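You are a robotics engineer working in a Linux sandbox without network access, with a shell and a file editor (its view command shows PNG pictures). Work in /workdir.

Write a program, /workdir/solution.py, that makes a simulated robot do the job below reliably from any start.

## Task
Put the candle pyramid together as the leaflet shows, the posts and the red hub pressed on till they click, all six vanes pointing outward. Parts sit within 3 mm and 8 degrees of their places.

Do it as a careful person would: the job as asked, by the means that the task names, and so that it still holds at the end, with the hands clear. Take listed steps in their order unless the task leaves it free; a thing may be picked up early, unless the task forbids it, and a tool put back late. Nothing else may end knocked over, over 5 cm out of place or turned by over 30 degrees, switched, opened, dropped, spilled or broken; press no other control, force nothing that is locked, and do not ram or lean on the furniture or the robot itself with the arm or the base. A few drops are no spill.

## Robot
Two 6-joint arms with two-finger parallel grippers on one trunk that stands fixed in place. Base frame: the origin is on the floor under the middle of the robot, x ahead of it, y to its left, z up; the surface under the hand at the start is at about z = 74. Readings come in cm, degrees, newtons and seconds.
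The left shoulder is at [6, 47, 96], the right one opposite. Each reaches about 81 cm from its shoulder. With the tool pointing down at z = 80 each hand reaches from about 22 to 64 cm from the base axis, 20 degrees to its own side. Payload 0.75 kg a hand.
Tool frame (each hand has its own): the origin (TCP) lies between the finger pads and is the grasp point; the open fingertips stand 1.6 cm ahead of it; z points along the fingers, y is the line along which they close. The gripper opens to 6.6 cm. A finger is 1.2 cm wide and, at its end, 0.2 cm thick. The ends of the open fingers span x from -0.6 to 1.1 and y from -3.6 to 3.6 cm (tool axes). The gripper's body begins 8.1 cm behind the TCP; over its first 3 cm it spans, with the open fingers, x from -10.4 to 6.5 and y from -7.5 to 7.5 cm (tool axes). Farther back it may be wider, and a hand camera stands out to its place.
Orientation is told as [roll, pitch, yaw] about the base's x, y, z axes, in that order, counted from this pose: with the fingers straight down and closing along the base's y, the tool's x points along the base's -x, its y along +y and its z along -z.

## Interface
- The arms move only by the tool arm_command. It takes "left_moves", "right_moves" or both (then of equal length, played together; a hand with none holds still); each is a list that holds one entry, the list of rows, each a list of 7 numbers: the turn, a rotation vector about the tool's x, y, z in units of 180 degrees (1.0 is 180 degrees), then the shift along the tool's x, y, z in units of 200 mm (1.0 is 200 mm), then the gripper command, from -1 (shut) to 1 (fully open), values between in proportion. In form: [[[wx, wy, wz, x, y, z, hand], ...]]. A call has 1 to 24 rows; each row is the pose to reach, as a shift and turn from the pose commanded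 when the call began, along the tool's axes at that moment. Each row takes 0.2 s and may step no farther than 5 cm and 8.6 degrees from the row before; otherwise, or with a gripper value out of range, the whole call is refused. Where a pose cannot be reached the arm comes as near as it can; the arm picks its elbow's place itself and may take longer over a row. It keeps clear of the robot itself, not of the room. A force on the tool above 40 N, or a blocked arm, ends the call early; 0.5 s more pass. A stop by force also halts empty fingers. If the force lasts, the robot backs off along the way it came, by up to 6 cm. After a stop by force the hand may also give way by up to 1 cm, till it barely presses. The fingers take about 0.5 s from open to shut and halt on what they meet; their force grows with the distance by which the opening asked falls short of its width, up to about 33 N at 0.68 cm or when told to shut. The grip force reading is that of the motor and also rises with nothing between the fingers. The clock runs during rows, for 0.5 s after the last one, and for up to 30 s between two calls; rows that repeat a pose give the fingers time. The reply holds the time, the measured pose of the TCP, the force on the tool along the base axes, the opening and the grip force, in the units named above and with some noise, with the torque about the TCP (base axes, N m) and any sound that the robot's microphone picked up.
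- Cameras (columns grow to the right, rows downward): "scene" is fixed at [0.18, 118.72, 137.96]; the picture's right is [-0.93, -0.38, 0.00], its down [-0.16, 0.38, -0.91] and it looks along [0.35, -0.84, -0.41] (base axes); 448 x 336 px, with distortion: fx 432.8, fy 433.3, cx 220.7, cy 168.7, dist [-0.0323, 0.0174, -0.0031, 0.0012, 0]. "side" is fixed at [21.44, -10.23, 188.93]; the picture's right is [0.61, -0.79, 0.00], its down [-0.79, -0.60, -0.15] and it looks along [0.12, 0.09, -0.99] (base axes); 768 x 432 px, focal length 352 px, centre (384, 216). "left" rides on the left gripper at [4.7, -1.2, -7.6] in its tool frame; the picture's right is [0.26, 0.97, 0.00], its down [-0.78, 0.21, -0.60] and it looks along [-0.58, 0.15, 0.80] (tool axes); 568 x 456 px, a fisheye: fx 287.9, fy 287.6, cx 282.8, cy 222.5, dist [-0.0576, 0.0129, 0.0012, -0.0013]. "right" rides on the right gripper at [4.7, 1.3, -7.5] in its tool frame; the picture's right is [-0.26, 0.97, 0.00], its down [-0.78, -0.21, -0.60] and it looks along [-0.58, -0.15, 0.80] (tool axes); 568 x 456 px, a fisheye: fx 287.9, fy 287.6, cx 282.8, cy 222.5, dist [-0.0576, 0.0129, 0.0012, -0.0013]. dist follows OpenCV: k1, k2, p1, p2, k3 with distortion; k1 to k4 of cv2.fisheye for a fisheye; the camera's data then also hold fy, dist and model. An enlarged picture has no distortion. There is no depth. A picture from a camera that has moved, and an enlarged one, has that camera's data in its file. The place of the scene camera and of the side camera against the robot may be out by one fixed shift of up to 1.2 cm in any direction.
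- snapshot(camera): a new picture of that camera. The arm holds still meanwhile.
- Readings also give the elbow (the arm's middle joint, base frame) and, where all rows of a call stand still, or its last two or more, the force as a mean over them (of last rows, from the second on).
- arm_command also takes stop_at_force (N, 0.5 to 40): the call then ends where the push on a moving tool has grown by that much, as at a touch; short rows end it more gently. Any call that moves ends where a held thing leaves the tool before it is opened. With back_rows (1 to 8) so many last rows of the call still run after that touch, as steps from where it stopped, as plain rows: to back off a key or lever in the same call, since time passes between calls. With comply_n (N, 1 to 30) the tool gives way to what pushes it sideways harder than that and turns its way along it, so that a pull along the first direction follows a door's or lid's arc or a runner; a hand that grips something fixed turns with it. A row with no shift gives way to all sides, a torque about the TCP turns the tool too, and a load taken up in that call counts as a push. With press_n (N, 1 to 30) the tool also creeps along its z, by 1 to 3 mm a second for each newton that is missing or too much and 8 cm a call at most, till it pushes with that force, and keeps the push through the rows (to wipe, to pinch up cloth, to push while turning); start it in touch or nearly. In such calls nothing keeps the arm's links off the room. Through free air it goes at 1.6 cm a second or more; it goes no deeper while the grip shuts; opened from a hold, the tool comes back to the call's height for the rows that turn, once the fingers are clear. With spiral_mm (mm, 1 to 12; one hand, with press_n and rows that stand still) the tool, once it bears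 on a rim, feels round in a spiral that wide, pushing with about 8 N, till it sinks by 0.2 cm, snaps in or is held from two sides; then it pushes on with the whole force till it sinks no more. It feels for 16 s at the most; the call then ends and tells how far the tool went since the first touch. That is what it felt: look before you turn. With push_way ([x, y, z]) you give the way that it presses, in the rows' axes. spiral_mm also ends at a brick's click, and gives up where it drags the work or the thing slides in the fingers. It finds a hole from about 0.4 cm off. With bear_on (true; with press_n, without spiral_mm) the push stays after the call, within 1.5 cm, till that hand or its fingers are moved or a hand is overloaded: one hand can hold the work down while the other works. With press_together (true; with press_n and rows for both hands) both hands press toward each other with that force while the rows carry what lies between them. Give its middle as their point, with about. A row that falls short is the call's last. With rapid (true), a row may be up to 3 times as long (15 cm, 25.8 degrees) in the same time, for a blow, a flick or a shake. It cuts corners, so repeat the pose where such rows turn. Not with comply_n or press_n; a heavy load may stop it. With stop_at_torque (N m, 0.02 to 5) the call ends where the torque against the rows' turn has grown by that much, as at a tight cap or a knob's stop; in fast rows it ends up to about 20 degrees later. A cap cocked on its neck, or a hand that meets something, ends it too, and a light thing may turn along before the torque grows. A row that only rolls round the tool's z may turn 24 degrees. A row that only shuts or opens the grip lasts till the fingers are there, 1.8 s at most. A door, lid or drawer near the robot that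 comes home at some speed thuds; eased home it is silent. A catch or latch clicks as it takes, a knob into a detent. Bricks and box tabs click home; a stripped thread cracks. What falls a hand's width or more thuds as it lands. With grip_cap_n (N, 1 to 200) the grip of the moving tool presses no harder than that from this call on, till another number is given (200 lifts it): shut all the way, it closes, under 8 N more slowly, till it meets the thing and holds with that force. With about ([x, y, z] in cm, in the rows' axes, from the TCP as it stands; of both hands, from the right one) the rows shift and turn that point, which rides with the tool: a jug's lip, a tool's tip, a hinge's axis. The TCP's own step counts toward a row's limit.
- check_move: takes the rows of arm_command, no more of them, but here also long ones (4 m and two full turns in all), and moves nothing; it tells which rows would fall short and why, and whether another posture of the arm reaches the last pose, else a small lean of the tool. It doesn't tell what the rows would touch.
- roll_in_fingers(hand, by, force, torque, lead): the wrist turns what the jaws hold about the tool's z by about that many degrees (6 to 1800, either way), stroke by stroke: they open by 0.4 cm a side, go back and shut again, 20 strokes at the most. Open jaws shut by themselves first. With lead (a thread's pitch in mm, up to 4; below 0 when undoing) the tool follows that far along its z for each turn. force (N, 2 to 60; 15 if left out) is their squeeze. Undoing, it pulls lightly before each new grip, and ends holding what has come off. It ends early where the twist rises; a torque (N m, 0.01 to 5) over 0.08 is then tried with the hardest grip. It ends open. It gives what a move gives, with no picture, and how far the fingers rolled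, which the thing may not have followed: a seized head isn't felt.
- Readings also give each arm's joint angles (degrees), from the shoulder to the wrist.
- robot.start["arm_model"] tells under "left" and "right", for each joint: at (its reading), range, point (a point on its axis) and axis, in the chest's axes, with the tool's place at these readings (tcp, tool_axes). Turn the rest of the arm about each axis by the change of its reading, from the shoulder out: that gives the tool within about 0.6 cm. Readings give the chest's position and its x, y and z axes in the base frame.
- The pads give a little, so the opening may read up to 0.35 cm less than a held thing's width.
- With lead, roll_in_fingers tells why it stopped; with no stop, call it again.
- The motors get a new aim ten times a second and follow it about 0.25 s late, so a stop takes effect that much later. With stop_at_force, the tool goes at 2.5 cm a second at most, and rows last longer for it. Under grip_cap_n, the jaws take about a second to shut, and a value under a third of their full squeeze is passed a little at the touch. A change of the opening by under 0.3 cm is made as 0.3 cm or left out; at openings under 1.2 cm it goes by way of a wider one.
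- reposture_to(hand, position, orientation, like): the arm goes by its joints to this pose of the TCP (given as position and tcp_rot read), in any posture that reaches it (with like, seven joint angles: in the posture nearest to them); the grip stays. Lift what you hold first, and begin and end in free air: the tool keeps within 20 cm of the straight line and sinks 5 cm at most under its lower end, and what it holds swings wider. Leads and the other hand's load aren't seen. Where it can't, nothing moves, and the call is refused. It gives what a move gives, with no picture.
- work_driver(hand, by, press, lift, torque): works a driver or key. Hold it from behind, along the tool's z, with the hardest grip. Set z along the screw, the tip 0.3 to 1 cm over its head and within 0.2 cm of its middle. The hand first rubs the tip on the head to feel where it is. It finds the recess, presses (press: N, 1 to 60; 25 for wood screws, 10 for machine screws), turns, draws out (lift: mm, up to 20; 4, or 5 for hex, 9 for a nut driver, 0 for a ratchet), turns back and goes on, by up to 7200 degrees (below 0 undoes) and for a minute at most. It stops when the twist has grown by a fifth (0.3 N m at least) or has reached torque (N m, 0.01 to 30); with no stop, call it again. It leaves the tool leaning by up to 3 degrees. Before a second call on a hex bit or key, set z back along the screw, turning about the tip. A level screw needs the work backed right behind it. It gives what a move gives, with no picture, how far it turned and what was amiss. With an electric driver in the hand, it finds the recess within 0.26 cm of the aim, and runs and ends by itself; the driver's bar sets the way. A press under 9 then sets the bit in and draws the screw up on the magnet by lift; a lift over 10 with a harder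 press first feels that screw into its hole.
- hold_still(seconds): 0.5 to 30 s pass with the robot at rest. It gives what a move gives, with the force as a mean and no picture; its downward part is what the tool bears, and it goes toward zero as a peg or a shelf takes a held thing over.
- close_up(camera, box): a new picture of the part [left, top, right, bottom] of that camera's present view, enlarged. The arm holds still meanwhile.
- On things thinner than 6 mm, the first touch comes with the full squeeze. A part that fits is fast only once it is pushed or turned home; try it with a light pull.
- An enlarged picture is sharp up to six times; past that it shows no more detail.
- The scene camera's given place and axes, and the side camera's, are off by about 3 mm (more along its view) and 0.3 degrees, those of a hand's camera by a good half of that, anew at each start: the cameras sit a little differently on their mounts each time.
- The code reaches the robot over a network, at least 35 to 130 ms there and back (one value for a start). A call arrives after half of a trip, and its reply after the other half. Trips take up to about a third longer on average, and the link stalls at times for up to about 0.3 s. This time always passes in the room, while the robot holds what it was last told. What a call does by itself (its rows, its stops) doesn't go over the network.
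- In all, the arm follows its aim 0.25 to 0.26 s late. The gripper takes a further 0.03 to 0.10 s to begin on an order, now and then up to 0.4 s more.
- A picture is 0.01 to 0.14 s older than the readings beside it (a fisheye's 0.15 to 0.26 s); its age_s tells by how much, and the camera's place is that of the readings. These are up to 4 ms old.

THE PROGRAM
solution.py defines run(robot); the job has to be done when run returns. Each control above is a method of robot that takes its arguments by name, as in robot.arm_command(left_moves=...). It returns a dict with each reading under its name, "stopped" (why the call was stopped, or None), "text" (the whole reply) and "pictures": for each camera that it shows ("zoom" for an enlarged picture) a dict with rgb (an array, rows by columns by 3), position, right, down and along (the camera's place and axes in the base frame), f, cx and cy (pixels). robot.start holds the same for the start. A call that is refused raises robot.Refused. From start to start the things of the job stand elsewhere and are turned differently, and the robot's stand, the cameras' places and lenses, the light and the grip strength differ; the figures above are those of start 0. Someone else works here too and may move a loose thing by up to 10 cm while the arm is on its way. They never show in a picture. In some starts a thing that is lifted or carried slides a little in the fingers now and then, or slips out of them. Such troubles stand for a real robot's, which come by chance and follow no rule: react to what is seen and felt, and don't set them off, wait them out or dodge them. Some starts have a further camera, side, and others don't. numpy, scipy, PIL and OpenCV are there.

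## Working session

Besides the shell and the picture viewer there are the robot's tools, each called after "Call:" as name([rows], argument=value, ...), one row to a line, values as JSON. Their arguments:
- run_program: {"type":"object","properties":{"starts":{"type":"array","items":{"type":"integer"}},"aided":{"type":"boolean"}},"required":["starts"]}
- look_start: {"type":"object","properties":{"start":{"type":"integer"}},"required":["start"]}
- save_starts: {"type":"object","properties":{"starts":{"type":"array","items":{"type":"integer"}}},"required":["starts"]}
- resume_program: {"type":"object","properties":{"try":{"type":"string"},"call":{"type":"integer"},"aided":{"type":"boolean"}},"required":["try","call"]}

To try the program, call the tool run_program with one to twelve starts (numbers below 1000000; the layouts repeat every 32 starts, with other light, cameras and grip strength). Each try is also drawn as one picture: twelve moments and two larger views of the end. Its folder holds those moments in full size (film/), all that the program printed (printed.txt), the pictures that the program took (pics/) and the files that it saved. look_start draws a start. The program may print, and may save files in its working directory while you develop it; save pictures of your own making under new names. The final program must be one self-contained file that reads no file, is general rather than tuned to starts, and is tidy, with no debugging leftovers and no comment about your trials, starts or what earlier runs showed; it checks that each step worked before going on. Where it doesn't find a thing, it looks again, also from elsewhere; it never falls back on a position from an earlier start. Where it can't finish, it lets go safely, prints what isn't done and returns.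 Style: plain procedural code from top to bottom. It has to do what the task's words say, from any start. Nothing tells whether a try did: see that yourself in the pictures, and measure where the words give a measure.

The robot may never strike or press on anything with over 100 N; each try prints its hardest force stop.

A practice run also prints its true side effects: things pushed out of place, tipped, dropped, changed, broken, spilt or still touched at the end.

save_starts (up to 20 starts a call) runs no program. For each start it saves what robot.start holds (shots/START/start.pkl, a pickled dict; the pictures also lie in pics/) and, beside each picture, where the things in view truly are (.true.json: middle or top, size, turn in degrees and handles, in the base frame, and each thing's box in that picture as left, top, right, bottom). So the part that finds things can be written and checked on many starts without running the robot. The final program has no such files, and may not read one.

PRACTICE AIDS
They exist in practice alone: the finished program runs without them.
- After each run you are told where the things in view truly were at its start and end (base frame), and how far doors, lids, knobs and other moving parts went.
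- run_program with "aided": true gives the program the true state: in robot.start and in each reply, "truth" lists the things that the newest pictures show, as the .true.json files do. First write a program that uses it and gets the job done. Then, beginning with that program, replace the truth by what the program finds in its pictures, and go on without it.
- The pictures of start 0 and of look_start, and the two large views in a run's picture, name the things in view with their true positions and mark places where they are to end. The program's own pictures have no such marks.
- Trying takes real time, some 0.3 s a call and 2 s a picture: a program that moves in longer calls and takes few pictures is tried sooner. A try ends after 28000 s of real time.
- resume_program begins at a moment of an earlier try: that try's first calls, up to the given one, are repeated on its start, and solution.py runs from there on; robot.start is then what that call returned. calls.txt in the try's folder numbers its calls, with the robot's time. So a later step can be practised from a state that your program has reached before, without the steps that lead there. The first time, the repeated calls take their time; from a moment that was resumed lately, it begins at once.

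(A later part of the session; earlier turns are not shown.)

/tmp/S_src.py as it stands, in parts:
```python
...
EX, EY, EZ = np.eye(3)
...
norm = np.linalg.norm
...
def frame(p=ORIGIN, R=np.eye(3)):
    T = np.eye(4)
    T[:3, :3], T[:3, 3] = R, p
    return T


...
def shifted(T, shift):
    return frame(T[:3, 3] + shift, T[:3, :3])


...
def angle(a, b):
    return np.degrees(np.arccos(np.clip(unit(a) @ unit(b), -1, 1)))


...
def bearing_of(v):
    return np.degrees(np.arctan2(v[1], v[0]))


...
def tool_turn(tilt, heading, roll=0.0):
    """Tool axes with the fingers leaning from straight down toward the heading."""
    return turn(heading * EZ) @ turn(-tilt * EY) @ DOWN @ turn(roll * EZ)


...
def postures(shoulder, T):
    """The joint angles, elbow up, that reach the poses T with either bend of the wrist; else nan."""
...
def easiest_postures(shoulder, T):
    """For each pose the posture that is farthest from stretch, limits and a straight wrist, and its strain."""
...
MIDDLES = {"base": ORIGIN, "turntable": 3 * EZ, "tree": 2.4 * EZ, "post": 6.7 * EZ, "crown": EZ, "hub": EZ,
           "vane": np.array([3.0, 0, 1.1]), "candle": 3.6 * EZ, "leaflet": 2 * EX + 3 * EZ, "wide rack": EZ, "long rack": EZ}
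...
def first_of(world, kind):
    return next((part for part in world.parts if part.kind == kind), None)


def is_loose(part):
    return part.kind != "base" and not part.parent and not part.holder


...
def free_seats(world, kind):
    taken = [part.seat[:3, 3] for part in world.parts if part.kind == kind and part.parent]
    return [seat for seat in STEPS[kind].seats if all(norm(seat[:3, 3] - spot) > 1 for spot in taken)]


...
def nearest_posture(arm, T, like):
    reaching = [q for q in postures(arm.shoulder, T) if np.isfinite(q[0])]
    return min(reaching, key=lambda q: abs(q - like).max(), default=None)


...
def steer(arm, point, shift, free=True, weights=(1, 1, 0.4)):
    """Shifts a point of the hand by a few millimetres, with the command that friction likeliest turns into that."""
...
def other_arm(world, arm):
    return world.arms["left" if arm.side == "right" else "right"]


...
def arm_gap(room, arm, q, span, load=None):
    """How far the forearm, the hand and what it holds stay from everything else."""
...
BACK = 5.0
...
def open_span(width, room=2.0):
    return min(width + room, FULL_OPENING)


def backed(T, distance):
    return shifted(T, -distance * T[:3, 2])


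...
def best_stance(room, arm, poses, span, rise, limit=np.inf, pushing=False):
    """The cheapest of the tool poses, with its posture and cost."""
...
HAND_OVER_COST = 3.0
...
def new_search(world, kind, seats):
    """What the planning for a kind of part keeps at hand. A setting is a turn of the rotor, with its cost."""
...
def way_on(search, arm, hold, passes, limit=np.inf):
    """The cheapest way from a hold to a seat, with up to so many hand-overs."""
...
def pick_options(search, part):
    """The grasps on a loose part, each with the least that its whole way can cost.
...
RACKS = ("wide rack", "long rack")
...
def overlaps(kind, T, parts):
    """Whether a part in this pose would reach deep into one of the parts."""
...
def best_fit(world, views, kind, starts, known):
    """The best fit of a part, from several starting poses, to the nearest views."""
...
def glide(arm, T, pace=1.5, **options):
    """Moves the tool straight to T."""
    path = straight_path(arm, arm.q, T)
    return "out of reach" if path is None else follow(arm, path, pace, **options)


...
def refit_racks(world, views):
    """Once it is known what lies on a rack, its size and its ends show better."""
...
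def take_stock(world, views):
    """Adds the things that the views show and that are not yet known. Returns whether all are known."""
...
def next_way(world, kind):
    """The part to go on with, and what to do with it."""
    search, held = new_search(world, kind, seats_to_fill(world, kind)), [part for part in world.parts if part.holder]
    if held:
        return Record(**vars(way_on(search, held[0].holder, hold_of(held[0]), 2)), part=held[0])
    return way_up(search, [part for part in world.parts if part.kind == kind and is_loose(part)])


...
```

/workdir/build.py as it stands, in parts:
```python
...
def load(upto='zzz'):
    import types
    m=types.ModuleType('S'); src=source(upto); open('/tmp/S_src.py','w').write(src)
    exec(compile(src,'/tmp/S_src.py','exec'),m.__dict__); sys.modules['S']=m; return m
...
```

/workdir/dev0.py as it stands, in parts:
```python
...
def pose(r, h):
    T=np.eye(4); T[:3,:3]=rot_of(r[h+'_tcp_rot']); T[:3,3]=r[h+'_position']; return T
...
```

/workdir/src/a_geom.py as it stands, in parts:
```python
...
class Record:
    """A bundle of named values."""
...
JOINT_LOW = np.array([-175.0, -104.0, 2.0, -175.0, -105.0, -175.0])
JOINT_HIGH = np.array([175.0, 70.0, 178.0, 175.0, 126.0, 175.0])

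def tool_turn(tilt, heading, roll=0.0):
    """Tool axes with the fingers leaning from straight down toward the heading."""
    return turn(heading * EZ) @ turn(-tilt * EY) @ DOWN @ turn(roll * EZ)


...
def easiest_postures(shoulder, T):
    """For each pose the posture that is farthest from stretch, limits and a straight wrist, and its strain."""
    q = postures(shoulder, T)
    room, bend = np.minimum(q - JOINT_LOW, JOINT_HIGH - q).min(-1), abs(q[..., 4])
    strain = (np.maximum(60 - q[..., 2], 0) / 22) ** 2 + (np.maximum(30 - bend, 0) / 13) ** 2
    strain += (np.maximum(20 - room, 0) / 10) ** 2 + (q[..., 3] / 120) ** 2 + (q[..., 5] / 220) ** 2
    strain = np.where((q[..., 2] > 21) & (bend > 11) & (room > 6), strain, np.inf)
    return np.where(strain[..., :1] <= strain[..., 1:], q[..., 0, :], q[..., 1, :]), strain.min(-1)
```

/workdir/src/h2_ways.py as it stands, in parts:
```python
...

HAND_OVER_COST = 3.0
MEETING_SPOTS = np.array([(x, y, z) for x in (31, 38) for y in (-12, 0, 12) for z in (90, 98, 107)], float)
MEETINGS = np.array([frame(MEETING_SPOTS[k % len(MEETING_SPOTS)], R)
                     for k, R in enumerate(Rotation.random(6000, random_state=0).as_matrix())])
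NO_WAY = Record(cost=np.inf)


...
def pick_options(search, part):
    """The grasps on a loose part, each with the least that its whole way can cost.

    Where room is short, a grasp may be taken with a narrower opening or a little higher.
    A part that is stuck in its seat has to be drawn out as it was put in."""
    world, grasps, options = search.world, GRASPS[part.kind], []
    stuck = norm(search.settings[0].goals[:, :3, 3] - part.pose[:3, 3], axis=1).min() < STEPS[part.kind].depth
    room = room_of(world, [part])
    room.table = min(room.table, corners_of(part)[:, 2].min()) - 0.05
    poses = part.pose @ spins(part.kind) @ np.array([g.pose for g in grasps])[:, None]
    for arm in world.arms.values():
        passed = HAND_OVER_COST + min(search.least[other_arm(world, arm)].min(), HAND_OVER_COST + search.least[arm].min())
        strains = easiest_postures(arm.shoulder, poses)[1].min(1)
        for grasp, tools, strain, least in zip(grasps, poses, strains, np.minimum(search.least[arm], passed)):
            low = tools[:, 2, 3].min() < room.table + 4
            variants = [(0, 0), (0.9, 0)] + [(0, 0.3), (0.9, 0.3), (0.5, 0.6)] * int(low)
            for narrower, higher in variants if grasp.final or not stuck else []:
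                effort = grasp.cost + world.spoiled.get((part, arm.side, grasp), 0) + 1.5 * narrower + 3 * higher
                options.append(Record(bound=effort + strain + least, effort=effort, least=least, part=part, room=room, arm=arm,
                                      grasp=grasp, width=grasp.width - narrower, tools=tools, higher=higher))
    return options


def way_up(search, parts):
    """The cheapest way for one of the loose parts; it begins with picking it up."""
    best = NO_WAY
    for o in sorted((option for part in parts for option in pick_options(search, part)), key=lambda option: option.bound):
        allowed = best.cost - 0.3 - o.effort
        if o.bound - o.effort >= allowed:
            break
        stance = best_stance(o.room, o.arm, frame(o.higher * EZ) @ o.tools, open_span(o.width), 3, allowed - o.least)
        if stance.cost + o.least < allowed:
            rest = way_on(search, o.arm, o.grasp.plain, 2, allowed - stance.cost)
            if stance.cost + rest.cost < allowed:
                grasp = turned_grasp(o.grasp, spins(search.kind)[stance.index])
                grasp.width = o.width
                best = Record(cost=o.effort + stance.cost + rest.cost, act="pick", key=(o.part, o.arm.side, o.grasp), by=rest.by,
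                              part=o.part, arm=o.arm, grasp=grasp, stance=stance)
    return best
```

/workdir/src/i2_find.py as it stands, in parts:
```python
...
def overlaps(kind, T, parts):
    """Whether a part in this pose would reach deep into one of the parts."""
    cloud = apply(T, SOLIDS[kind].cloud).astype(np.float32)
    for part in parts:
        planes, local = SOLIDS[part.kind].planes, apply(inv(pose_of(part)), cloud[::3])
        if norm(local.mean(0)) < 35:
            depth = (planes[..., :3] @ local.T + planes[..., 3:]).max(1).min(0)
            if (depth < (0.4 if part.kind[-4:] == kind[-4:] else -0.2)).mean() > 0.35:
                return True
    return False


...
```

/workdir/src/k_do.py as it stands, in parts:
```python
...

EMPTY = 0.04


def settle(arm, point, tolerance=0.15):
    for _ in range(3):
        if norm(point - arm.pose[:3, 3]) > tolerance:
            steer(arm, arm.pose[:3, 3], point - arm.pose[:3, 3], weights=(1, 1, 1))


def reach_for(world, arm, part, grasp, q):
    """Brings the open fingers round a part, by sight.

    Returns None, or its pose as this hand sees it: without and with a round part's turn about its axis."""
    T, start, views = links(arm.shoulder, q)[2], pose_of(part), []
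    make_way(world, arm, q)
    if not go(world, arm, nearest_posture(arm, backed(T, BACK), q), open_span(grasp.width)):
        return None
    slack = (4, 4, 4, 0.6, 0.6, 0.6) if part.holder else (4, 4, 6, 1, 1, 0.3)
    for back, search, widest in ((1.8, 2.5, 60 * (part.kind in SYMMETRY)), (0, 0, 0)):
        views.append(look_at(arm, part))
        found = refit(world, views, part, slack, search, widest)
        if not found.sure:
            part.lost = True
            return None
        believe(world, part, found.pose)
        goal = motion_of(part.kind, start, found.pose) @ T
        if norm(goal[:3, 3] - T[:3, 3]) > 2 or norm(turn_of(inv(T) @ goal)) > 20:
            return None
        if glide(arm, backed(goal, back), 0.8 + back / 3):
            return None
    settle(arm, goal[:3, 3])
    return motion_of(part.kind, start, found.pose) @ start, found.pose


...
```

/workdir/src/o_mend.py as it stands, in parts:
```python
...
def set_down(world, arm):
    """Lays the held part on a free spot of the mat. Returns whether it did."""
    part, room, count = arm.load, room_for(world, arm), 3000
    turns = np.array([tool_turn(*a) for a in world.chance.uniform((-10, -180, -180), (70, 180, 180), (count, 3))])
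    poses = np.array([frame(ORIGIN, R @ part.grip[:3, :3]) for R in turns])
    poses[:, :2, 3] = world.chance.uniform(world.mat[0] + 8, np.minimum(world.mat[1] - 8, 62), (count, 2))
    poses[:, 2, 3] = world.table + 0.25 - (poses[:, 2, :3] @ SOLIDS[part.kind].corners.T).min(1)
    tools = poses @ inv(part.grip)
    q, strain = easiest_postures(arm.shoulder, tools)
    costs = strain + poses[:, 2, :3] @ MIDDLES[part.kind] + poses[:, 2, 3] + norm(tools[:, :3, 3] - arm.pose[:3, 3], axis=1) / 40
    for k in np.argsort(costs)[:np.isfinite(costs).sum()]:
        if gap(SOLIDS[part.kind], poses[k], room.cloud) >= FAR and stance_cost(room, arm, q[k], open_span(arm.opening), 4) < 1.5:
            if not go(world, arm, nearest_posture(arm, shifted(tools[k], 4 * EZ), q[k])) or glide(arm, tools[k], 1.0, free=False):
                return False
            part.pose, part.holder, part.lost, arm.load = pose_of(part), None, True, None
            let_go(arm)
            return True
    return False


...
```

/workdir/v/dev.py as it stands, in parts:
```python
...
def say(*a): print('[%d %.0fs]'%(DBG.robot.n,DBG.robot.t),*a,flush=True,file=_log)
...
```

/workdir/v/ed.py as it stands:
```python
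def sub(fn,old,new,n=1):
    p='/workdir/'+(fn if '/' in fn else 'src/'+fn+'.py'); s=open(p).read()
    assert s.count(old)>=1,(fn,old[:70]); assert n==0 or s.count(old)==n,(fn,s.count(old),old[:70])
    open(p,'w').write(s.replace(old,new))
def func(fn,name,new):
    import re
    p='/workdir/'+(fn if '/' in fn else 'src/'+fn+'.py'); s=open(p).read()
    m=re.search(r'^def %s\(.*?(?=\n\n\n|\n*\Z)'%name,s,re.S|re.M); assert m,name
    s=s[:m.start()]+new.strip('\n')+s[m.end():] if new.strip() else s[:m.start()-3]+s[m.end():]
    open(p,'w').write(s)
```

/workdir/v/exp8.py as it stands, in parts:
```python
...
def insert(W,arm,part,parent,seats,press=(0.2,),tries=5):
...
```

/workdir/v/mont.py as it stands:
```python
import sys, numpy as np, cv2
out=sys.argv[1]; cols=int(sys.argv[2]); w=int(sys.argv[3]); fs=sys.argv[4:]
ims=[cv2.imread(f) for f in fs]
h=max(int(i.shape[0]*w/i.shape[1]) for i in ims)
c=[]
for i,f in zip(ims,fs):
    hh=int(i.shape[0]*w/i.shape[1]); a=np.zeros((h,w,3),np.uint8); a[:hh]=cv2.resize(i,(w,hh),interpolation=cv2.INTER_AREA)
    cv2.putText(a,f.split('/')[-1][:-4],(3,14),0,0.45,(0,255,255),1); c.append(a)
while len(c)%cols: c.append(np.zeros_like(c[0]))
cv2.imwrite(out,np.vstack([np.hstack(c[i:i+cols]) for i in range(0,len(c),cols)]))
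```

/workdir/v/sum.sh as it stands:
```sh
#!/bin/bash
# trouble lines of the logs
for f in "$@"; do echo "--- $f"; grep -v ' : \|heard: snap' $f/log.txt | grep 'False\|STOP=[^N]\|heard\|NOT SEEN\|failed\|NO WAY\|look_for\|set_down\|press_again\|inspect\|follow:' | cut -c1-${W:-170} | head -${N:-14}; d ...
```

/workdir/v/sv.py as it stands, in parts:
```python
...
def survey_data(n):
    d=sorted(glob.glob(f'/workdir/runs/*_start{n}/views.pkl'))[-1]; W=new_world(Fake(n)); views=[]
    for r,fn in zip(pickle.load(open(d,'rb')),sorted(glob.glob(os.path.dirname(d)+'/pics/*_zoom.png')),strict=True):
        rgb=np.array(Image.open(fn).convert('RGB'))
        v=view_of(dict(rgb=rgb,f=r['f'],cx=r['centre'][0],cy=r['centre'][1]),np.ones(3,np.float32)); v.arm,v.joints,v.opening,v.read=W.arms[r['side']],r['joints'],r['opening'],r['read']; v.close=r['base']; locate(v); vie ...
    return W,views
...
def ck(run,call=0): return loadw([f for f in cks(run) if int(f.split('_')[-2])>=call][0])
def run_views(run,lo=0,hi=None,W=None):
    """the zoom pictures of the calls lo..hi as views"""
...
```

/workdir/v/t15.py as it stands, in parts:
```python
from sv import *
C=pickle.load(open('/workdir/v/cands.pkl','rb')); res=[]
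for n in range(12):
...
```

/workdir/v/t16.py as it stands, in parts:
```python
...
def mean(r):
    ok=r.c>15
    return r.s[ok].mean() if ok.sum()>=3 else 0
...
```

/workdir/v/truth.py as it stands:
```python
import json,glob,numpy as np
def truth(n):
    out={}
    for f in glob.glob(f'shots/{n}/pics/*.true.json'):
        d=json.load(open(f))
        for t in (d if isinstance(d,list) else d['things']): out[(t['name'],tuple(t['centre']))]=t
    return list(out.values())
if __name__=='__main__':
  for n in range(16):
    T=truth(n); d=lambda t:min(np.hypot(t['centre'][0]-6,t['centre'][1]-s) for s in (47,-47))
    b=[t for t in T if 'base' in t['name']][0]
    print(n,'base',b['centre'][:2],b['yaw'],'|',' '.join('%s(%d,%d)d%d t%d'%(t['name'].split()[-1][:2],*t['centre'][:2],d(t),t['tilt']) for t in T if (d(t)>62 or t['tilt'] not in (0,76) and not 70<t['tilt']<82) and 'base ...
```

```bash
cd /workdir; cat > v/t18.py <<'E'
from sv import *
for n in map(int,sys.argv[1:]):
    O,V=run_views(f'031_start{n}'); V=V[:34]; W=ck(f'031_start{n}'); W.parts=W.parts[:1]; take_stock(W,V); refit_racks(W,V)
    for p in W.parts:
        if p.kind in RACKS: print(n,p.kind,p.pose[:2,3].round(),round(bearing_of(p.pose[:3,0])),[round(best_fit(W,V,k,[p.pose],[q for q in W.parts if q is not p]).score,2) for k in RACKS])
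E
./py v/t18.py 8 & ./py v/t18.py 10; wait
```

```text
8 wide rack [ 28. -42.] 90 [np.float64(0.67), np.float64(0.44)]
8 wide rack [33. 12.] 0 [np.float64(0.59), np.float64(0.46)]
8 wide rack [30. 27.] 90 [np.float64(0.52), np.float64(0.47)]
8 long rack [ 46. -39.] 0 [np.float64(0.2), np.float64(0.78)]
8 long rack [ 46. -24.] 180 [np.float64(0.17), np.float64(0.7)]
8 long rack [ 37. -39.] 0 [np.float64(0.24), np.float64(0.48)]
10 wide rack [38. 18.] -180 [np.float64(0.59), np.float64(0.41)]
10 wide rack [ 34. -36.] 92 [np.float64(0.55), np.float64(0.4)]
10 long rack [ 53. -33.] 1 [np.float64(0.41), np.float64(0.74)]
10 wide rack [36. 32.] 90 [np.float64(0.52), np.float64(0.41)]
10 wide rack [83. 47.] -180 [np.float64(0.42), np.float64(0.38)]
10 long rack [ 52. -19.] 1 [np.float64(0.32), np.float64(0.61)]
```

```bash
cd /workdir; cat > /tmp/e.py <<'E'
import sys; sys.path.insert(0,'/workdir/v')
from ed import *
sub('i2_find','''            if (depth < (0.4 if part.kind[-4:] == kind[-4:] else -0.2)).mean() > 0.35:''','''            if (depth < (0.4 if part.kind == kind else -0.2)).mean() > (0.03 if kind in RACKS and part.kind in RACKS else 0.35):''')
sub('k_do','''def settle(arm, point, tolerance=0.15):
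    for _ in range(3):
        if norm(point - arm.pose[:3, 3]) > tolerance:
            steer(arm, arm.pose[:3, 3], point - arm.pose[:3, 3], weights=(1, 1, 1))
''','''def settle(arm, point, tolerance=0.15):
    """Steers the TCP to a point, or till the fingers bear on something. Returns how far off it stays."""
    for _ in range(3):
        if norm(point - arm.pose[:3, 3]) > tolerance and arm.force[2] < BEARING_FORCE:
            if steer(arm, arm.pose[:3, 3], point - arm.pose[:3, 3], weights=(1, 1, 1)):
                return np.inf
    return norm(point - arm.pose[:3, 3])
''')
sub('k_do','EMPTY = 0.04\n','EMPTY, BEARING_FORCE = 0.04, 16\n')
sub('k_do','''        if not found.sure:
            part.lost = True
            return None
        believe''','''        if not found.sure or is_loose(part) and overlaps(part.kind, found.pose, [p for p in world.parts if p is not part]):
            part.lost = not part.holder
            return None
        believe''')
sub('k_do','''        if glide(arm, backed(goal, back), 0.8 + back / 3):
            return None
    settle(arm, goal[:3, 3])
    return''','''        if glide(arm, backed(goal, back), 0.8 + back / 3) or not back and settle(arm, goal[:3, 3]) > 0.7:
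            glide(arm, backed(arm.pose, BACK / 2), 1.0, free=False)
            return None
    return''')
sub('v/dev.py','''_go=go
''','''_settle=settle
def settle(arm,point,*a,**k):
    f=arm.force; m=point-arm.pose[:3,3]; r=_settle(arm,point,*a,**k); say('  settle',(100*m).round(),f.round(),'->',(100*(point-arm.pose[:3,3])).round(),arm.force.round()); return r
_go=go
''')
E
python3 /tmp/e.py; ./py v/t18.py 8 ; cat v/t9.py; grep -v ' fit \| seat \| amiss \| push ' runs/031_start8/log.txt | cut -c1-150 | sed -n '1,3p;28,60p'
```

```text
8 wide rack [ 28. -42.] 90 [np.float64(0.67), np.float64(0.44)]
8 wide rack [33. 12.] 0 [np.float64(0.59), np.float64(0.46)]
8 wide rack [30. 27.] 90 [np.float64(0.51), np.float64(0.47)]
8 long rack [ 46. -39.] 0 [np.float64(0.22), np.float64(0.78)]
8 long rack [ 46. -24.] 180 [np.float64(0.18), np.float64(0.7)]
# planner coverage on detected worlds
from sv import *
import os
def detected(n):
    W,V=calibrated(n); W.parts=[new_part('base',W.base)]; fn='/tmp/det%d.pkl'%n
    if not os.path.exists(fn):
        take_stock(W,V); pickle.dump((W.mat,[(p.kind,p.pose) for p in W.parts]),open(fn,'wb'))
    W.mat,ps=pickle.load(open(fn,'rb')); W.parts=[new_part(*p) for p in ps]; W.unknown=0; W.fixtures=np.zeros((0,3))
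    return W
def cls(g):
    y=g.shut[:3,1]; return ('side' if abs(y[1])>.99 else 'peg' if abs(y[0])>.99 else 'len' if abs(y[2])>.99 else 'blade' if abs(y[2])>.7 else 'edge')+'%d'%norm(turn_of(inv(g.pose)@g.shut))
if __name__=='__main__':
  print({k:len(g) for k,g in GRASPS.items()})
  for n in map(int,sys.argv[1:]):
    W=detected(n); base=W.parts[0]
    costs={by: cup_strain(W,base.pose@spin(by*EZ))+abs(by)/40 for by in range(-60,61,5)}; by=min(costs,key=costs.get)
    print('start',n,base.pose[:2,3],'turn',by,'%.1f %.1f'%(costs[by],costs[0]))
    if costs[by]<costs[0]-1.5: w=way_round(W,base,by); print('   way round',w.cost); turn_in_mind(W,base,by)
    for kind,step in STEPS.items():
        while free_seats(W,kind):
            t=time.time(); w=next_way(W,kind); txt=''
            if w.cost<np.inf and w.by: turn_in_mind(W,first_of(W,step.parent),w.by); txt='swing %d (%.1f) '%(w.by,way_round(W,first_of(W,step.parent),w.by).cost); w=next_way(W,kind)
            if np.isinf(w.cost): print('  ',kind,'NO WAY','%.1fs'%(time.time()-t)); part=[p for p in W.parts if p.kind==kind and is_loose(p)][0]; part.seat=free_seats(W,kind)[0]
            else:
                part=w.part; s=new_search(W,kind,seats_to_fill(W,kind)); t=time.time()-t
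                arm,g=w.arm,w.grasp; txt+='%s pick tilt %d'%(arm.side,angle(w.stance.pose[:3,2],-EZ))+' %s w%.1f c%.1f'%(cls(g) if kind=='vane' else '',g.width,w.stance.cost)
                for p in (2,1,0):
                    o=way_on(s,arm,g.plain,p)
                    if o.act=='place': txt+=' place tilt %d cost %.1f'%(angle(o.stance.pose[:3,2],-EZ),o.cost); break
                    txt+=' pass(%.1f %s)'%(o.meeting.cost,cls(o.grasp) if kind=='vane' else ''); arm,g=other_arm(W,arm),o.grasp
                print('  ',kind,part.pose[:2,3].round(),'%.1f'%w.cost,txt,'%.0fs'%t); part.seat=o.seat
            part.parent=first_of(W,step.parent)
[74 133s] tune_by_base [41.41 -7.04 76.31] table 73.91 [ 0.83  0.17 -0.51 -1.05  3.8  -1.33 -0.25  0.12  0.15  0.83  1.29  1.83] (20s)
[74 133s] take_stock True views 34  (102s)
[74 133s]   : base [41.4 -7.  76.3] [0. 0. 1.]
[74 133s] surveyed; MB 266
[74 133s] next_way == turntable cost 0.6 pick by 0 left tilt 23 w0.5/0.5 at [45. 12.] (0s)
[81 174s] pick turntable True open [0.38, 6.6] clicks 0 (37s)
[82 174s] next_way == turntable cost 0.3 place by 0 tilt 24 (0s)
[107 205s] sits_well turntable True (2s)
[107 205s] place turntable True open [1.78, 6.6] clicks 0 (52s)
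[107 205s] next_way == tree cost 1.2 pick by 0 left tilt 45 w2.3/2.3 at [27. -3.] (7s)
[116 228s] pick tree True open [2.22, 6.6] clicks 0 (27s)
[117 228s] next_way == tree cost 0.7 place by 0 tilt 49 (0s)
[138 251s] sits_well tree True (2s)
[138 251s] place tree True open [3.6, 6.6] clicks 0 (39s)
[138 251s] next_way == tree cost 9.6 pick by 90 left tilt 24 w1.7/1.7 at [24. 26.] (16s)
[153 298s] swing turntable 90 True (51s)
[153 298s] next_way == tree cost 7.3 pick by 0 left tilt 24 w1.7/1.7 at [24. 26.] (30s)
[161 335s] pick tree True open [1.3, 1.8] clicks 0 (32s)
[162 335s] next_way == tree NO WAY (0s)
[167 352s] set_down True (17s)
[177 372s] take_stock True views 4  (1s)
[177 372s] look_for_lost parts 25 (27s)
[177 372s] next_way == tree cost 1.9 pick by 0 left tilt 21 w2.3/2.3 at [44. 31.] (1s)
[184 385s] pick tree True open [2.17, 1.8] clicks 0 (13s)
[185 385s] next_way == tree cost 0.6 place by 0 tilt 74 (0s)
[205 413s] sits_well tree True (2s)
[205 413s] place tree True open [3.57, 6.6] clicks 0 (46s)
[205 413s] next_way == tree NO WAY (17s)
[217 454s] take_stock True views 4  (1s)
[217 454s] look_for_lost parts 25 (41s)
[217 454s] next_way == tree NO WAY (16s)
[226 483s] take_stock True views 4  (0s)
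[226 483s] look_for_lost parts 25 (32s)
[226 483s] next_way == tree NO WAY (14s)
[235 513s] take_stock True views 4  (0s)
[235 513s] look_for_lost parts 25 (31s)
```

```bash
cd /workdir; cat > v/t19.py <<'E'
from sv import *
import S
for run,call in (('031_start8',205),('031_start9',0)):
    if not call: call=int([l for l in open(f'/workdir/runs/{run}/log.txt') if 'NO WAY' in l][0][1:].split()[0])
    W=ck(run,call); part=[p for p in W.parts if p.kind=='tree' and is_loose(p)]; print(run,call,[p.pose[:3,3] for p in part],first_of(W,'leaflet').pose[:3,3],W.parts[0].pose[:3,3])
    s=new_search(W,'tree',free_seats(W,'tree'))
    for p in part:
      res=[]
      for o in pick_options(s,p):
        st=best_stance(o.room,o.arm,frame(o.higher*EZ)@o.tools,open_span(o.width),3)
        if st.cost<np.inf: res.append((st.cost+o.effort,o.arm.side,round(angle(st.pose[:3,2],-EZ)),o.grasp.width,o.width,round(way_on(s,o.arm,o.grasp.plain,2).cost,1),o.least))
      print(len(res),*sorted(res)[:6],sep='\n')
E
./py v/t19.py; python3 v/mont.py v/b.png 2 672 runs/031_start8/pics/000_scene.png runs/031_start8/pics/000_side.png runs/031_start9/pics/000_scene.png runs/031_start0/pics/000_side.png
```

```text
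031_start8 205 [array([21.47, 19.57, 75.02])] [ 64.29 -12.52  74.  ] [41.52 -7.09 76.31]
23
(np.float64(1.0302469240466081), 'left', 1, 2.3, 2.3, inf, np.float64(3.000000002127075))
(np.float64(1.0302469240466081), 'left', 1, 2.3, 2.3, inf, np.float64(3.000000002127075))
(np.float64(1.2110409016529453), 'left', 1, 2.3, 2.3, inf, np.float64(3.000000002127075))
(np.float64(1.2110409016529455), 'left', 1, 2.3, 2.3, inf, np.float64(3.000000002127075))
(np.float64(1.4027293608832958), 'left', 1, 1.7, 1.7, inf, np.float64(3.000000002127075))
(np.float64(1.4027293608832958), 'left', 1, 1.7, 1.7, inf, np.float64(3.000000002127075))
031_start9 167 [array([64.27, -0.71, 74.96])] [71.18  7.46 74.16] [44.86  2.44 76.38]
0
```

View /workdir/v/b.png

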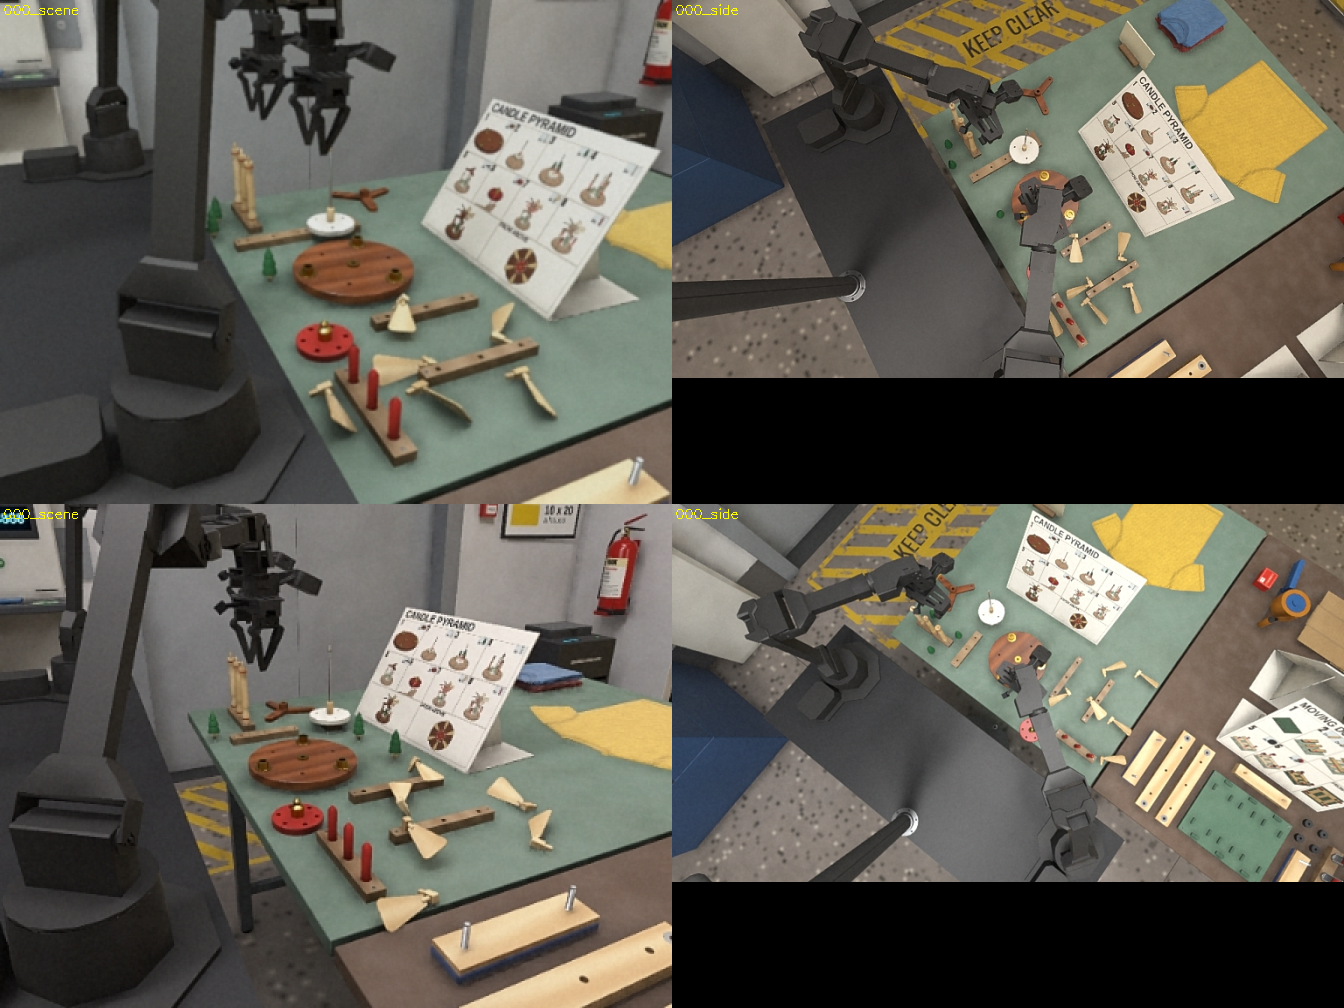

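```bash
cd /workdir; cat > v/t19.py <<'E'
from sv import *
W=ck('031_start9',167); p=[p for p in W.parts if p.kind=='tree' and is_loose(p)][0]; print(p.pose)
s=new_search(W,'tree',free_seats(W,'tree'))
for o in pick_options(s,p):
    if o.higher or o.width!=o.grasp.width: continue
    q,st=easiest_postures(o.arm.shoulder,o.tools)
    for k in np.flatnonzero(np.isfinite(st)):
        T=o.tools[k]; r=[]
        for pose in (T,backed(T,2.5),backed(T,5),shifted(T,3*EZ)):
            n=nearest_posture(o.arm,pose,q[k]); r.append(None if n is None else (round(arm_gap(o.room,o.arm,n,open_span(o.width)),1),round(n[2]),round(n[4])))
        print(o.arm.side,o.grasp.width,round(angle(T[:3,2],-EZ)),round(bearing_of(T[:3,2])),'camera up' if T[2,0]>0 else 'camera down','%.1f'%st[k],str(r).replace('np.float64','').replace('np.float32',''))
E
./py v/t19.py | grep -v 'camera down' | head -50
```

```text
[[ 1.    0.08 -0.   64.27]
 [-0.08  1.    0.   -0.71]
 [ 0.01 -0.    1.   74.96]
 [ 0.    0.    0.    1.  ]]
```

```bash
cd /workdir; cat > v/t19.py <<'E'
from sv import *
W=ck('031_start9',167); p=[p for p in W.parts if p.kind=='tree' and is_loose(p)][0]
for a in W.arms.values():
    print(a.shoulder)
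    for tilt in (45,55,65,75,85,95):
        for dh in (-20,-10,0,10,20):
            T=frame(p.pose[:3,3]+2.7*EZ,tool_turn(tilt,bearing_of(p.pose[:3,3]-a.shoulder)+dh)); q=postures(a.shoulder,T)[0]
            if np.isfinite(q[0]): print(a.side,tilt,dh,q.round(),easiest_postures(a.shoulder,T)[1].round(1))
E
./py v/t19.py; python3 - <<'E'
import pickle
s=pickle.load(open('/workdir/shots/9/start.pkl','rb')); print(s['arm_model']['left'])
E
```

```text
[ 5.99 47.01 95.99]
[  5.99 -46.99  95.99]
{'at': [24.78, 9.27, 0.0, 87.76, 0.02, 84.15, 24.56], 'range': [[-175.0, 175.0], [-104.0, 70.0], [0.0, 0.0], [2.0, 178.0], [-175.0, 175.0], [-105.0, 126.0], [-175.0, 175.0]], 'point': [[6.0, 47.0, -4.8], [6.0, 47.0, 0.0], [6.0, 47.0, 0.0], [15.73, 42.51, 28.65], [33.75, 34.19, 26.2], [42.76, 30.03, 24.98], [42.56, 30.11, 14.5]], 'axis': [[0.0, 0.0, -1.0], [0.4192, 0.9079, 0.0], [0.0, 0.0, 0.0], [0.4192, 0.9079, 0.0], [-0.9011, 0.416, 0.1224], [0.4192, 0.9079, -0.0004], [0.0189, -0.0083, 0.9998]], 'slides': [False, False, False, False, False, False, False], 'tcp': [42.39, 30.19, 5.01], 'tool_axes': [[-0.9998, 0.003, 0.0182], [0.0031, 1.0, 0.0082], [-0.0181, 0.0083, -0.9998]]}
```

```bash
cd /workdir; cat > /tmp/e.py <<'E'
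import sys; sys.path.insert(0,'/workdir/v')
from ed import *
sub('a_geom','''    room, bend = np.minimum(q - JOINT_LOW, JOINT_HIGH - q).min(-1), abs(q[..., 4])
''','''    rooms, bend = np.minimum(q - JOINT_LOW, JOINT_HIGH - q), abs(q[..., 4])
    room = rooms.min(-1)
''')
sub('a_geom','''    strain += (np.maximum(20 - room, 0) / 10) ** 2 + (q[..., 3] / 120) ** 2 + (q[..., 5] / 220) ** 2
    strain = np.where((q[..., 2] > 21) & (bend > 11) & (room > 6), strain, np.inf)''','''    strain += (np.maximum(20 - room, 0) / 10) ** 2 + np.maximum(6 - room, 0) + (q[..., 3] / 120) ** 2 + (q[..., 5] / 220) ** 2
    strain = np.where((q[..., 2] > 21) & (bend > 11) & (rooms > JOINT_MARGIN).all(-1), strain, np.inf)''')
sub('a_geom','''

def tool_turn''','''JOINT_MARGIN = np.array([6, 0.7, 6, 6, 6, 6])


def tool_turn''')
sub('a_geom','175.0])\nJOINT_MARGIN','175.0])\nJOINT_MARGIN')
sub('h2_ways','HAND_OVER_COST = 3.0\n','HAND_OVER_COST, SET_DOWN_COST = 3.0, 14.0\n')
sub('h2_ways','''NO_WAY = Record(cost=np.inf)
''','''NO_WAY, BY_THE_TABLE = Record(cost=np.inf), Record(cost=SET_DOWN_COST, by=0)
''')
sub('h2_ways','''        passed = HAND_OVER_COST + min(search.least[other_arm(world, arm)].min(), HAND_OVER_COST + search.least[arm].min())
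''','''        passed = HAND_OVER_COST + min(search.least[other_arm(world, arm)].min(), HAND_OVER_COST + search.least[arm].min())
        passed = min(passed, SET_DOWN_COST)
''')
sub('h2_ways','''            rest = way_on(search, o.arm, o.grasp.plain, 2, allowed - stance.cost)
''','''            rest = way_on(search, o.arm, o.grasp.plain, 2, min(allowed - stance.cost, SET_DOWN_COST))
            rest = rest if rest.cost < SET_DOWN_COST else BY_THE_TABLE
''')
sub('h2_ways','''it begins with picking it up."""''','''it begins with picking it up.

    From a tight spot, a part may have to be set down in the open to be taken in another way."""''')
sub('o_mend','''    costs = strain + poses[:, 2, :3] @ MIDDLES[part.kind] + poses[:, 2, 3] + norm(tools[:, :3, 3] - arm.pose[:3, 3], axis=1) / 40
''','''    costs = strain + poses[:, 2, :3] @ MIDDLES[part.kind] + poses[:, 2, 3] + norm(tools[:, :3, 3] - arm.pose[:3, 3], axis=1) / 40
    costs -= np.minimum(cKDTree(room.cloud).query(poses[:, :3, 3])[0], 14) / 5
''')
E
python3 /tmp/e.py; sed -n '/^JOINT_LOW/,/^def tool_turn/p' src/a_geom.py; cat > v/t19.py <<'E'
from sv import *
from t9 import cls
def chain(W,kind):
    t=time.time(); w=next_way(W,kind)
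    if np.isinf(w.cost): return w,'NO WAY %.0fs'%(time.time()-t)
    return w,'%s cost %.1f by %d %s tilt %d w%.1f stance %.1f q %s %.0fs'%(w.part.pose[:2,3].round(),w.cost,w.by,w.arm.side,angle(w.stance.pose[:3,2],-EZ),w.grasp.width,w.stance.cost,w.stance.q.round(),time.time()-t)
if __name__=='__main__':
  for run,call in (('031_start8',205),('031_start9',167)):
    W=ck(run,call); print(chain(W,'tree')[1])
E
./py v/t19.py; python3 - <<'E'
import sys; sys.path.insert(0,'/workdir/v')
from truth import *
import os; os.chdir('/workdir')
for k in ('tree','vane','post','candle','crown','turntable'):
    print(k,sorted({(round(t['centre'][0]),round(t['centre'][1]),round(t['tilt'])) for n in range(16) for t in truth(n) if k in t['name']}) if k in('tree','post','candle','crown') else '')
E
```

```text
JOINT_LOW = np.array([-175.0, -104.0, 2.0, -175.0, -105.0, -175.0])
JOINT_HIGH = np.array([175.0, 70.0, 178.0, 175.0, 126.0, 175.0])
JOINT_MARGIN = np.array([6, 0.7, 6, 6, 6, 6])


def tool_turn(tilt, heading, roll=0.0):
[21. 20.] cost 15.0 by 0 left tilt 1 w2.3 stance 1.0 q [-61.  17. 130.   1.  32. 118.] 14s
[64. -1.] cost 11.9 by 0 right tilt 55 w1.7 stance 8.6 q [ 42.  68.  43. -44.  20.  51.] 0s
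tree [(22, 20, 0), (24, -5, 0), (24, 10, 0), (24, 26, 0), (25, 1, 0), (25, 19, 0), (25, 36, 0), (26, -4, 0), (26, 5, 0), (26, 15, 0), (26, 30, 0), (27, -3, 0), (28, 12, 0), (30, 6, 0), (30, 8, 0), (30, 11, 0), (30, 20, 0), (30, 24, 0), (30, 26, 0), (30, 32, 0), (30, 33, 0), (30, 41, 0), (31, -1, 0), (31, 14, 0), (32, 7, 0), (32, 26, 0), (35, 30, 0), (36, 20, 0), (36, 39, 0), (37, 20, 0), (37, 23, 0), (38, 0, 0), (39, 28, 0), (40, -12, 0), (40, 28, 0), (41, 31, 0), (41, 34, 0), (41, 40, 0), (41, 41, 0), (43, 24, 0), (43, 32, 0), (45, 16, 96), (48, 22, 0), (50, 4, 0), (58, 5, 0), (62, 12, 0), (64, -1, 0)]
vane 
post [(31, 32, 0), (36, 32, 0), (36, 37, 0), (36, 42, 0), (41, 27, 0), (41, 42, 0)]
candle [(28, -47, 0), (28, -42, 0), (28, -36, 0), (34, -47, 0), (34, -42, 0), (34, -37, 0), (34, -36, 0), (34, -32, 0), (34, -31, 0), (34, -26, 0), (38, -52, 0), (38, -47, 0), (38, -41, 0), (38, -37, 0), (38, -32, 0), (38, -26, 0)]
crown [(48, 30, 0), (50, 35, 0), (53, 30, 0), (53, 40, 0), (53, 42, 0), (55, 37, 0), (55, 39, 0), (55, 40, 0), (57, 26, 0), (58, 33, 0), (59, 29, 0), (59, 36, 0), (63, 28, 0), (66, 30, 0), (67, 35, 0), (67, 36, 0)]
turntable 
```

```bash
cd /workdir; v/L 031_start10 335 385; echo; grep -n "swing hub 90 False" runs/031_start7/log.txt; N=30 v/sum.sh runs/031_start7
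```

```text
[336 598s]   d71 seat crown 2 0.69/414 [-20. -36. 771.] [ 0.4 -0.3  0.3]
[339 600s]   d73 seat crown 2 0.70/404 [  8.   9. 614.] [ 0.2 -0.   0.1]
[348 610s]   d75 seat crown 2 0.69/360 [  5.   6. 264.] [-0.4 -0.7 -0.9]
[355 620s]     arm_command STOP=None ['heard: pop']
[356 620s]   d76 amiss crown 0.66/317 0.85/408 [ 2. -2.] h 63 lean 1.6
[358 622s]     arm_command STOP=None ['heard: snap']
[362 628s]   d77 amiss crown 0.68/371 0.82/453 [ 1. -2.] h -1 lean 0.6
[362 628s] sits_well crown True (3s)
[362 628s] place crown True open [3.47, 6.59] clicks 3 (80s)
[362 628s] next_way == hub cost 2.3 pick by 0 right tilt 24 w2.2/2.2 at [ 37. -20.] (0s)
[366 636s]   d78 fit hub r 0.84 n311 turn [0.2 0.1 0. ] shift [ 0.02 -0.01  0.05] 0.1s
[368 638s]   d79 fit hub r 0.82 n522 turn [0.1 0.1 0.1] shift [-0.01  0.   -0.01] 0.1s
[374 648s] pick hub True open [3.47, 2.07] clicks 3 (26s)
[375 648s]   d80 fit hub r 0.84 n212 turn [ 0.3 -0.5  2.3] shift [0.08 0.31 0.  ] 0.1s
[375 648s] next_way == hub cost 1.5 place by 0 tilt 25 (0s)
[380 661s]   d82 seat hub 2 0.69/468 [-20.  20. 255.] [ 2.1  1.3 -0. ]
[383 663s]   d84 seat hub 2 0.69/473 [ 16. -17. 209.] [-2.3 -1.8  0. ]

251:[695 1237s] swing hub 90 False (41s)
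--- runs/031_start7
[76 133s] take_stock False views 34 leaf wide wide wide long long turn tree tree tree post post post crow hub vane vane vane vane vane cand cand cand (132s)
[554 946s]     arm_command STOP=stopped in row 1 (right hand): the force on the tool passed its limit at 40 N (the readings are from after the []
[556 949s] follow: fell short [ 0.14  3.38 -0.35 -0.09 -1.33  0.66]
[695 1237s] swing hub 90 False (41s)
[704 1258s] look_for_lost parts 25 (35s)
[839 1550s] next_way == candle NO WAY (3s)
[846 1568s] set_down True (22s)
[856 1596s] look_for_lost parts 25 (40s)
[925 1720s] inspect True (62s)
```

```bash
cd /workdir; v/L 031_start7 686 706; v/L 031_start7 826 870; python3 v/mont.py v/b.png 4 340 $(ls runs/031_start10/d07[4-7]_*.jpg) $(v/L 031_start7 686 697 | grep -o ' d[0-9]* ' | tr -d ' d' | while read n; do ls runs/031_start7/d$(printf %03d $n)_*; done | head -4)
```

```text
[690 1199s]   d149 amiss vane 0.65/312 0.78/186 [ 1. 42.] h 1 lean 2.2
[690 1199s] sits_well vane True (3s)
[690 1199s] place vane True open [2.48, 6.57] clicks 4 (84s)
[690 1199s] next_way == vane cost 12.4 pick by 90 right tilt 36 w0.6/0.2 at [ 39. -38.] (33s)
[693 1235s]   d150 fit hub l 0.58 n365 turn [ 0.6  0.9 -0.1] shift [-0.25  0.34 -0.66] 0.5s
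[695 1237s]   d151 fit hub l 0.17 n557 turn [-0.6 -1.8 -0.8] shift [ 0.2  -0.16  0.01] 0.5s
[695 1237s] swing hub 90 False (41s)
[704 1258s]   d152 fit base r 0.60 n1175 turn [-0.4 -0.3 -0.4] shift [ 0.29 -0.34  0.02] 0.5s
[704 1258s]   d153 fit turntable r 0.65 n1028 turn [ 0.1 -0.3 -0.3] shift [ 0.03 -0.09 -0.02] 3.2s
[704 1258s]   d154 fit tree r 0.63 n263 turn [ 1.5 -0.1 -0. ] shift [-0.03  0.05 -0.  ] 0.1s
[704 1258s]   d155 fit tree r 0.64 n278 turn [-0.6 -0.4  0. ] shift [-0.05  0.01  0.  ] 0.1s
[704 1258s]   d156 fit tree r 0.67 n235 turn [-0.8 -0.2  0. ] shift [-0.01 -0.06 -0.08] 0.2s
[704 1258s]   d157 fit post r 0.65 n148 turn [-1.1 -0.1  0. ] shift [-0.05 -0.07  0.04] 0.1s
[704 1258s]   d158 fit post r 0.52 n300 turn [-0.6 -0.1 -0. ] shift [-0.06  0.09  0.16] 0.3s
[704 1258s]   d159 fit post r 0.67 n566 turn [-0.1 -0.2  0. ] shift [-0.   -0.01  0.19] 0.4s
[704 1258s]   d160 fit crown r 0.65 n860 turn [0.3 0.2 0.1] shift [-0.13  0.2   0.08] 0.4s
[704 1258s]   d161 fit hub r 0.64 n605 turn [ 0.2 -0.1  0.6] shift [-0.07  0.14 -0.01] 0.8s
[704 1258s]   d162 fit vane r 0.78 n381 turn [0.6 3.6 0.3] shift [ 0.02 -0.1  -0.04] 0.1s
[704 1258s]   d163 fit vane r 0.81 n378 turn [ 2.1 -2.   0. ] shift [-0.06 -0.14 -0.12] 0.1s
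[704 1258s]   d164 fit vane r 0.83 n312 turn [-2.4 -1.2  0. ] shift [-0.06  0.   -0.04] 0.1s
[704 1258s] take_stock True views 4  (0s)
[704 1258s] look_for_lost parts 25 (35s)
[704 1258s] next_way == vane cost 14.4 pick by 90 right tilt 36 w0.6/0.2 at [ 39. -38.] (27s)
[830 1524s]   d197 amiss candle 0.76/268 0.85/65 [ -6. -15.] h -10 lean 0.2
[830 1524s] sits_well candle True (2s)
[830 1524s] place candle True open [6.57, 2.54] clicks 4 (64s)
[830 1524s] next_way == candle cost 6.9 pick by 0 right tilt 35 w1.4/1.4 at [ 33. -37.] (12s)
[833 1543s]   d198 fit candle r 0.82 n64 turn [ 0.7  0.8 -0. ] shift [-0.28 -0.18  0.23] 0.0s
[835 1545s]   d199 fit candle r 0.83 n129 turn [ 0.2  0.4 -0. ] shift [-0.01  0.   -0.01] 0.0s
[838 1550s] pick candle True open [6.57, 1.27] clicks 4 (28s)
[839 1550s]   d200 fit candle r 0.75 n75 turn [-0.2 -2.5 -0. ] shift [ 0.11 -0.    0.02] 0.0s
[839 1550s] next_way == candle NO WAY (3s)
[846 1568s] set_down True (22s)
[856 1596s]   d201 fit base r 0.72 n751 turn [-0.2 -0.1  0.1] shift [-0.06 -0.12  0.06] 0.2s
[856 1596s]   d202 fit turntable r 0.72 n507 turn [ 0.5 -0.1 -0.6] shift [-0.01 -0.12  0.05] 1.6s
[856 1596s]   d203 fit tree r 0.68 n100 turn [ 1.2 -0.3 -0. ] shift [-0.    0.08 -0.13] 0.0s
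[856 1596s]   d204 fit tree r 0.75 n199 turn [0.5 0.  0. ] shift [-0.02 -0.   -0.  ] 0.1s
[856 1596s]   d205 fit tree r 0.68 n181 turn [-0.  -1.3  0. ] shift [ 0.01  0.06 -0.02] 0.1s
[856 1596s]   d206 fit post r 0.65 n316 turn [ 0.1 -0.1 -0. ] shift [0.01 0.05 0.16] 0.1s
[856 1596s]   d207 fit post r 0.70 n200 turn [-1.6 -0.1 -0. ] shift [ 0.06 -0.01  0.13] 0.1s
[856 1596s]   d208 fit post r 0.69 n493 turn [ 0.3 -0.   0. ] shift [0.04 0.05 0.17] 0.2s
[856 1596s]   d209 fit vane r 0.79 n301 turn [ 0.4 -2.8  0.5] shift [-0.16 -0.01 -0.03] 0.1s
[856 1596s]   d210 fit candle r 0.53 n338 turn [ 3.8 -2.  -5. ] shift [-0.21  0.04 -0.71] 0.1s
[856 1596s]   d211 fit candle r 0.89 n200 turn [-0.1 -0.2 -0. ] shift [-0.    0.14 -0.07] 0.1s
[856 1596s]   d212 fit candle r 0.87 n182 turn [-0.  -0.1  0. ] shift [ 0.05  0.12 -0.09] 0.1s
[856 1596s] take_stock True views 4  (0s)
[856 1596s] look_for_lost parts 25 (40s)
[856 1596s] next_way == candle cost 6.2 pick by 0 right tilt 8 w1.4/1.4 at [ 34. -18.] (7s)
[858 1610s]   d213 fit candle r 0.67 n87 turn [2.4 0.2 5.9] shift [ 0.3   0.34 -0.26] 0.0s
[860 1612s]   d214 fit candle r 0.64 n174 turn [ 4.5 -1.  -0. ] shift [-0.05 -0.15 -0.17] 0.0s
[863 1618s] pick candle True open [6.57, 1.27] clicks 4 (23s)
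[864 1618s]   d215 fit candle r 0.63 n51 turn [ 6.6 -1.4  0. ] shift [-0.03 -0.04 -0.05] 0.0s
[864 1618s] next_way == candle cost 4.3 pass by 0 w1.4 (1s)
[869 1633s]   d216 fit candle l 0.72 n82 turn [-4.   1.5 -0.6] shift [0.08 0.3  0.23] 0.0s
```

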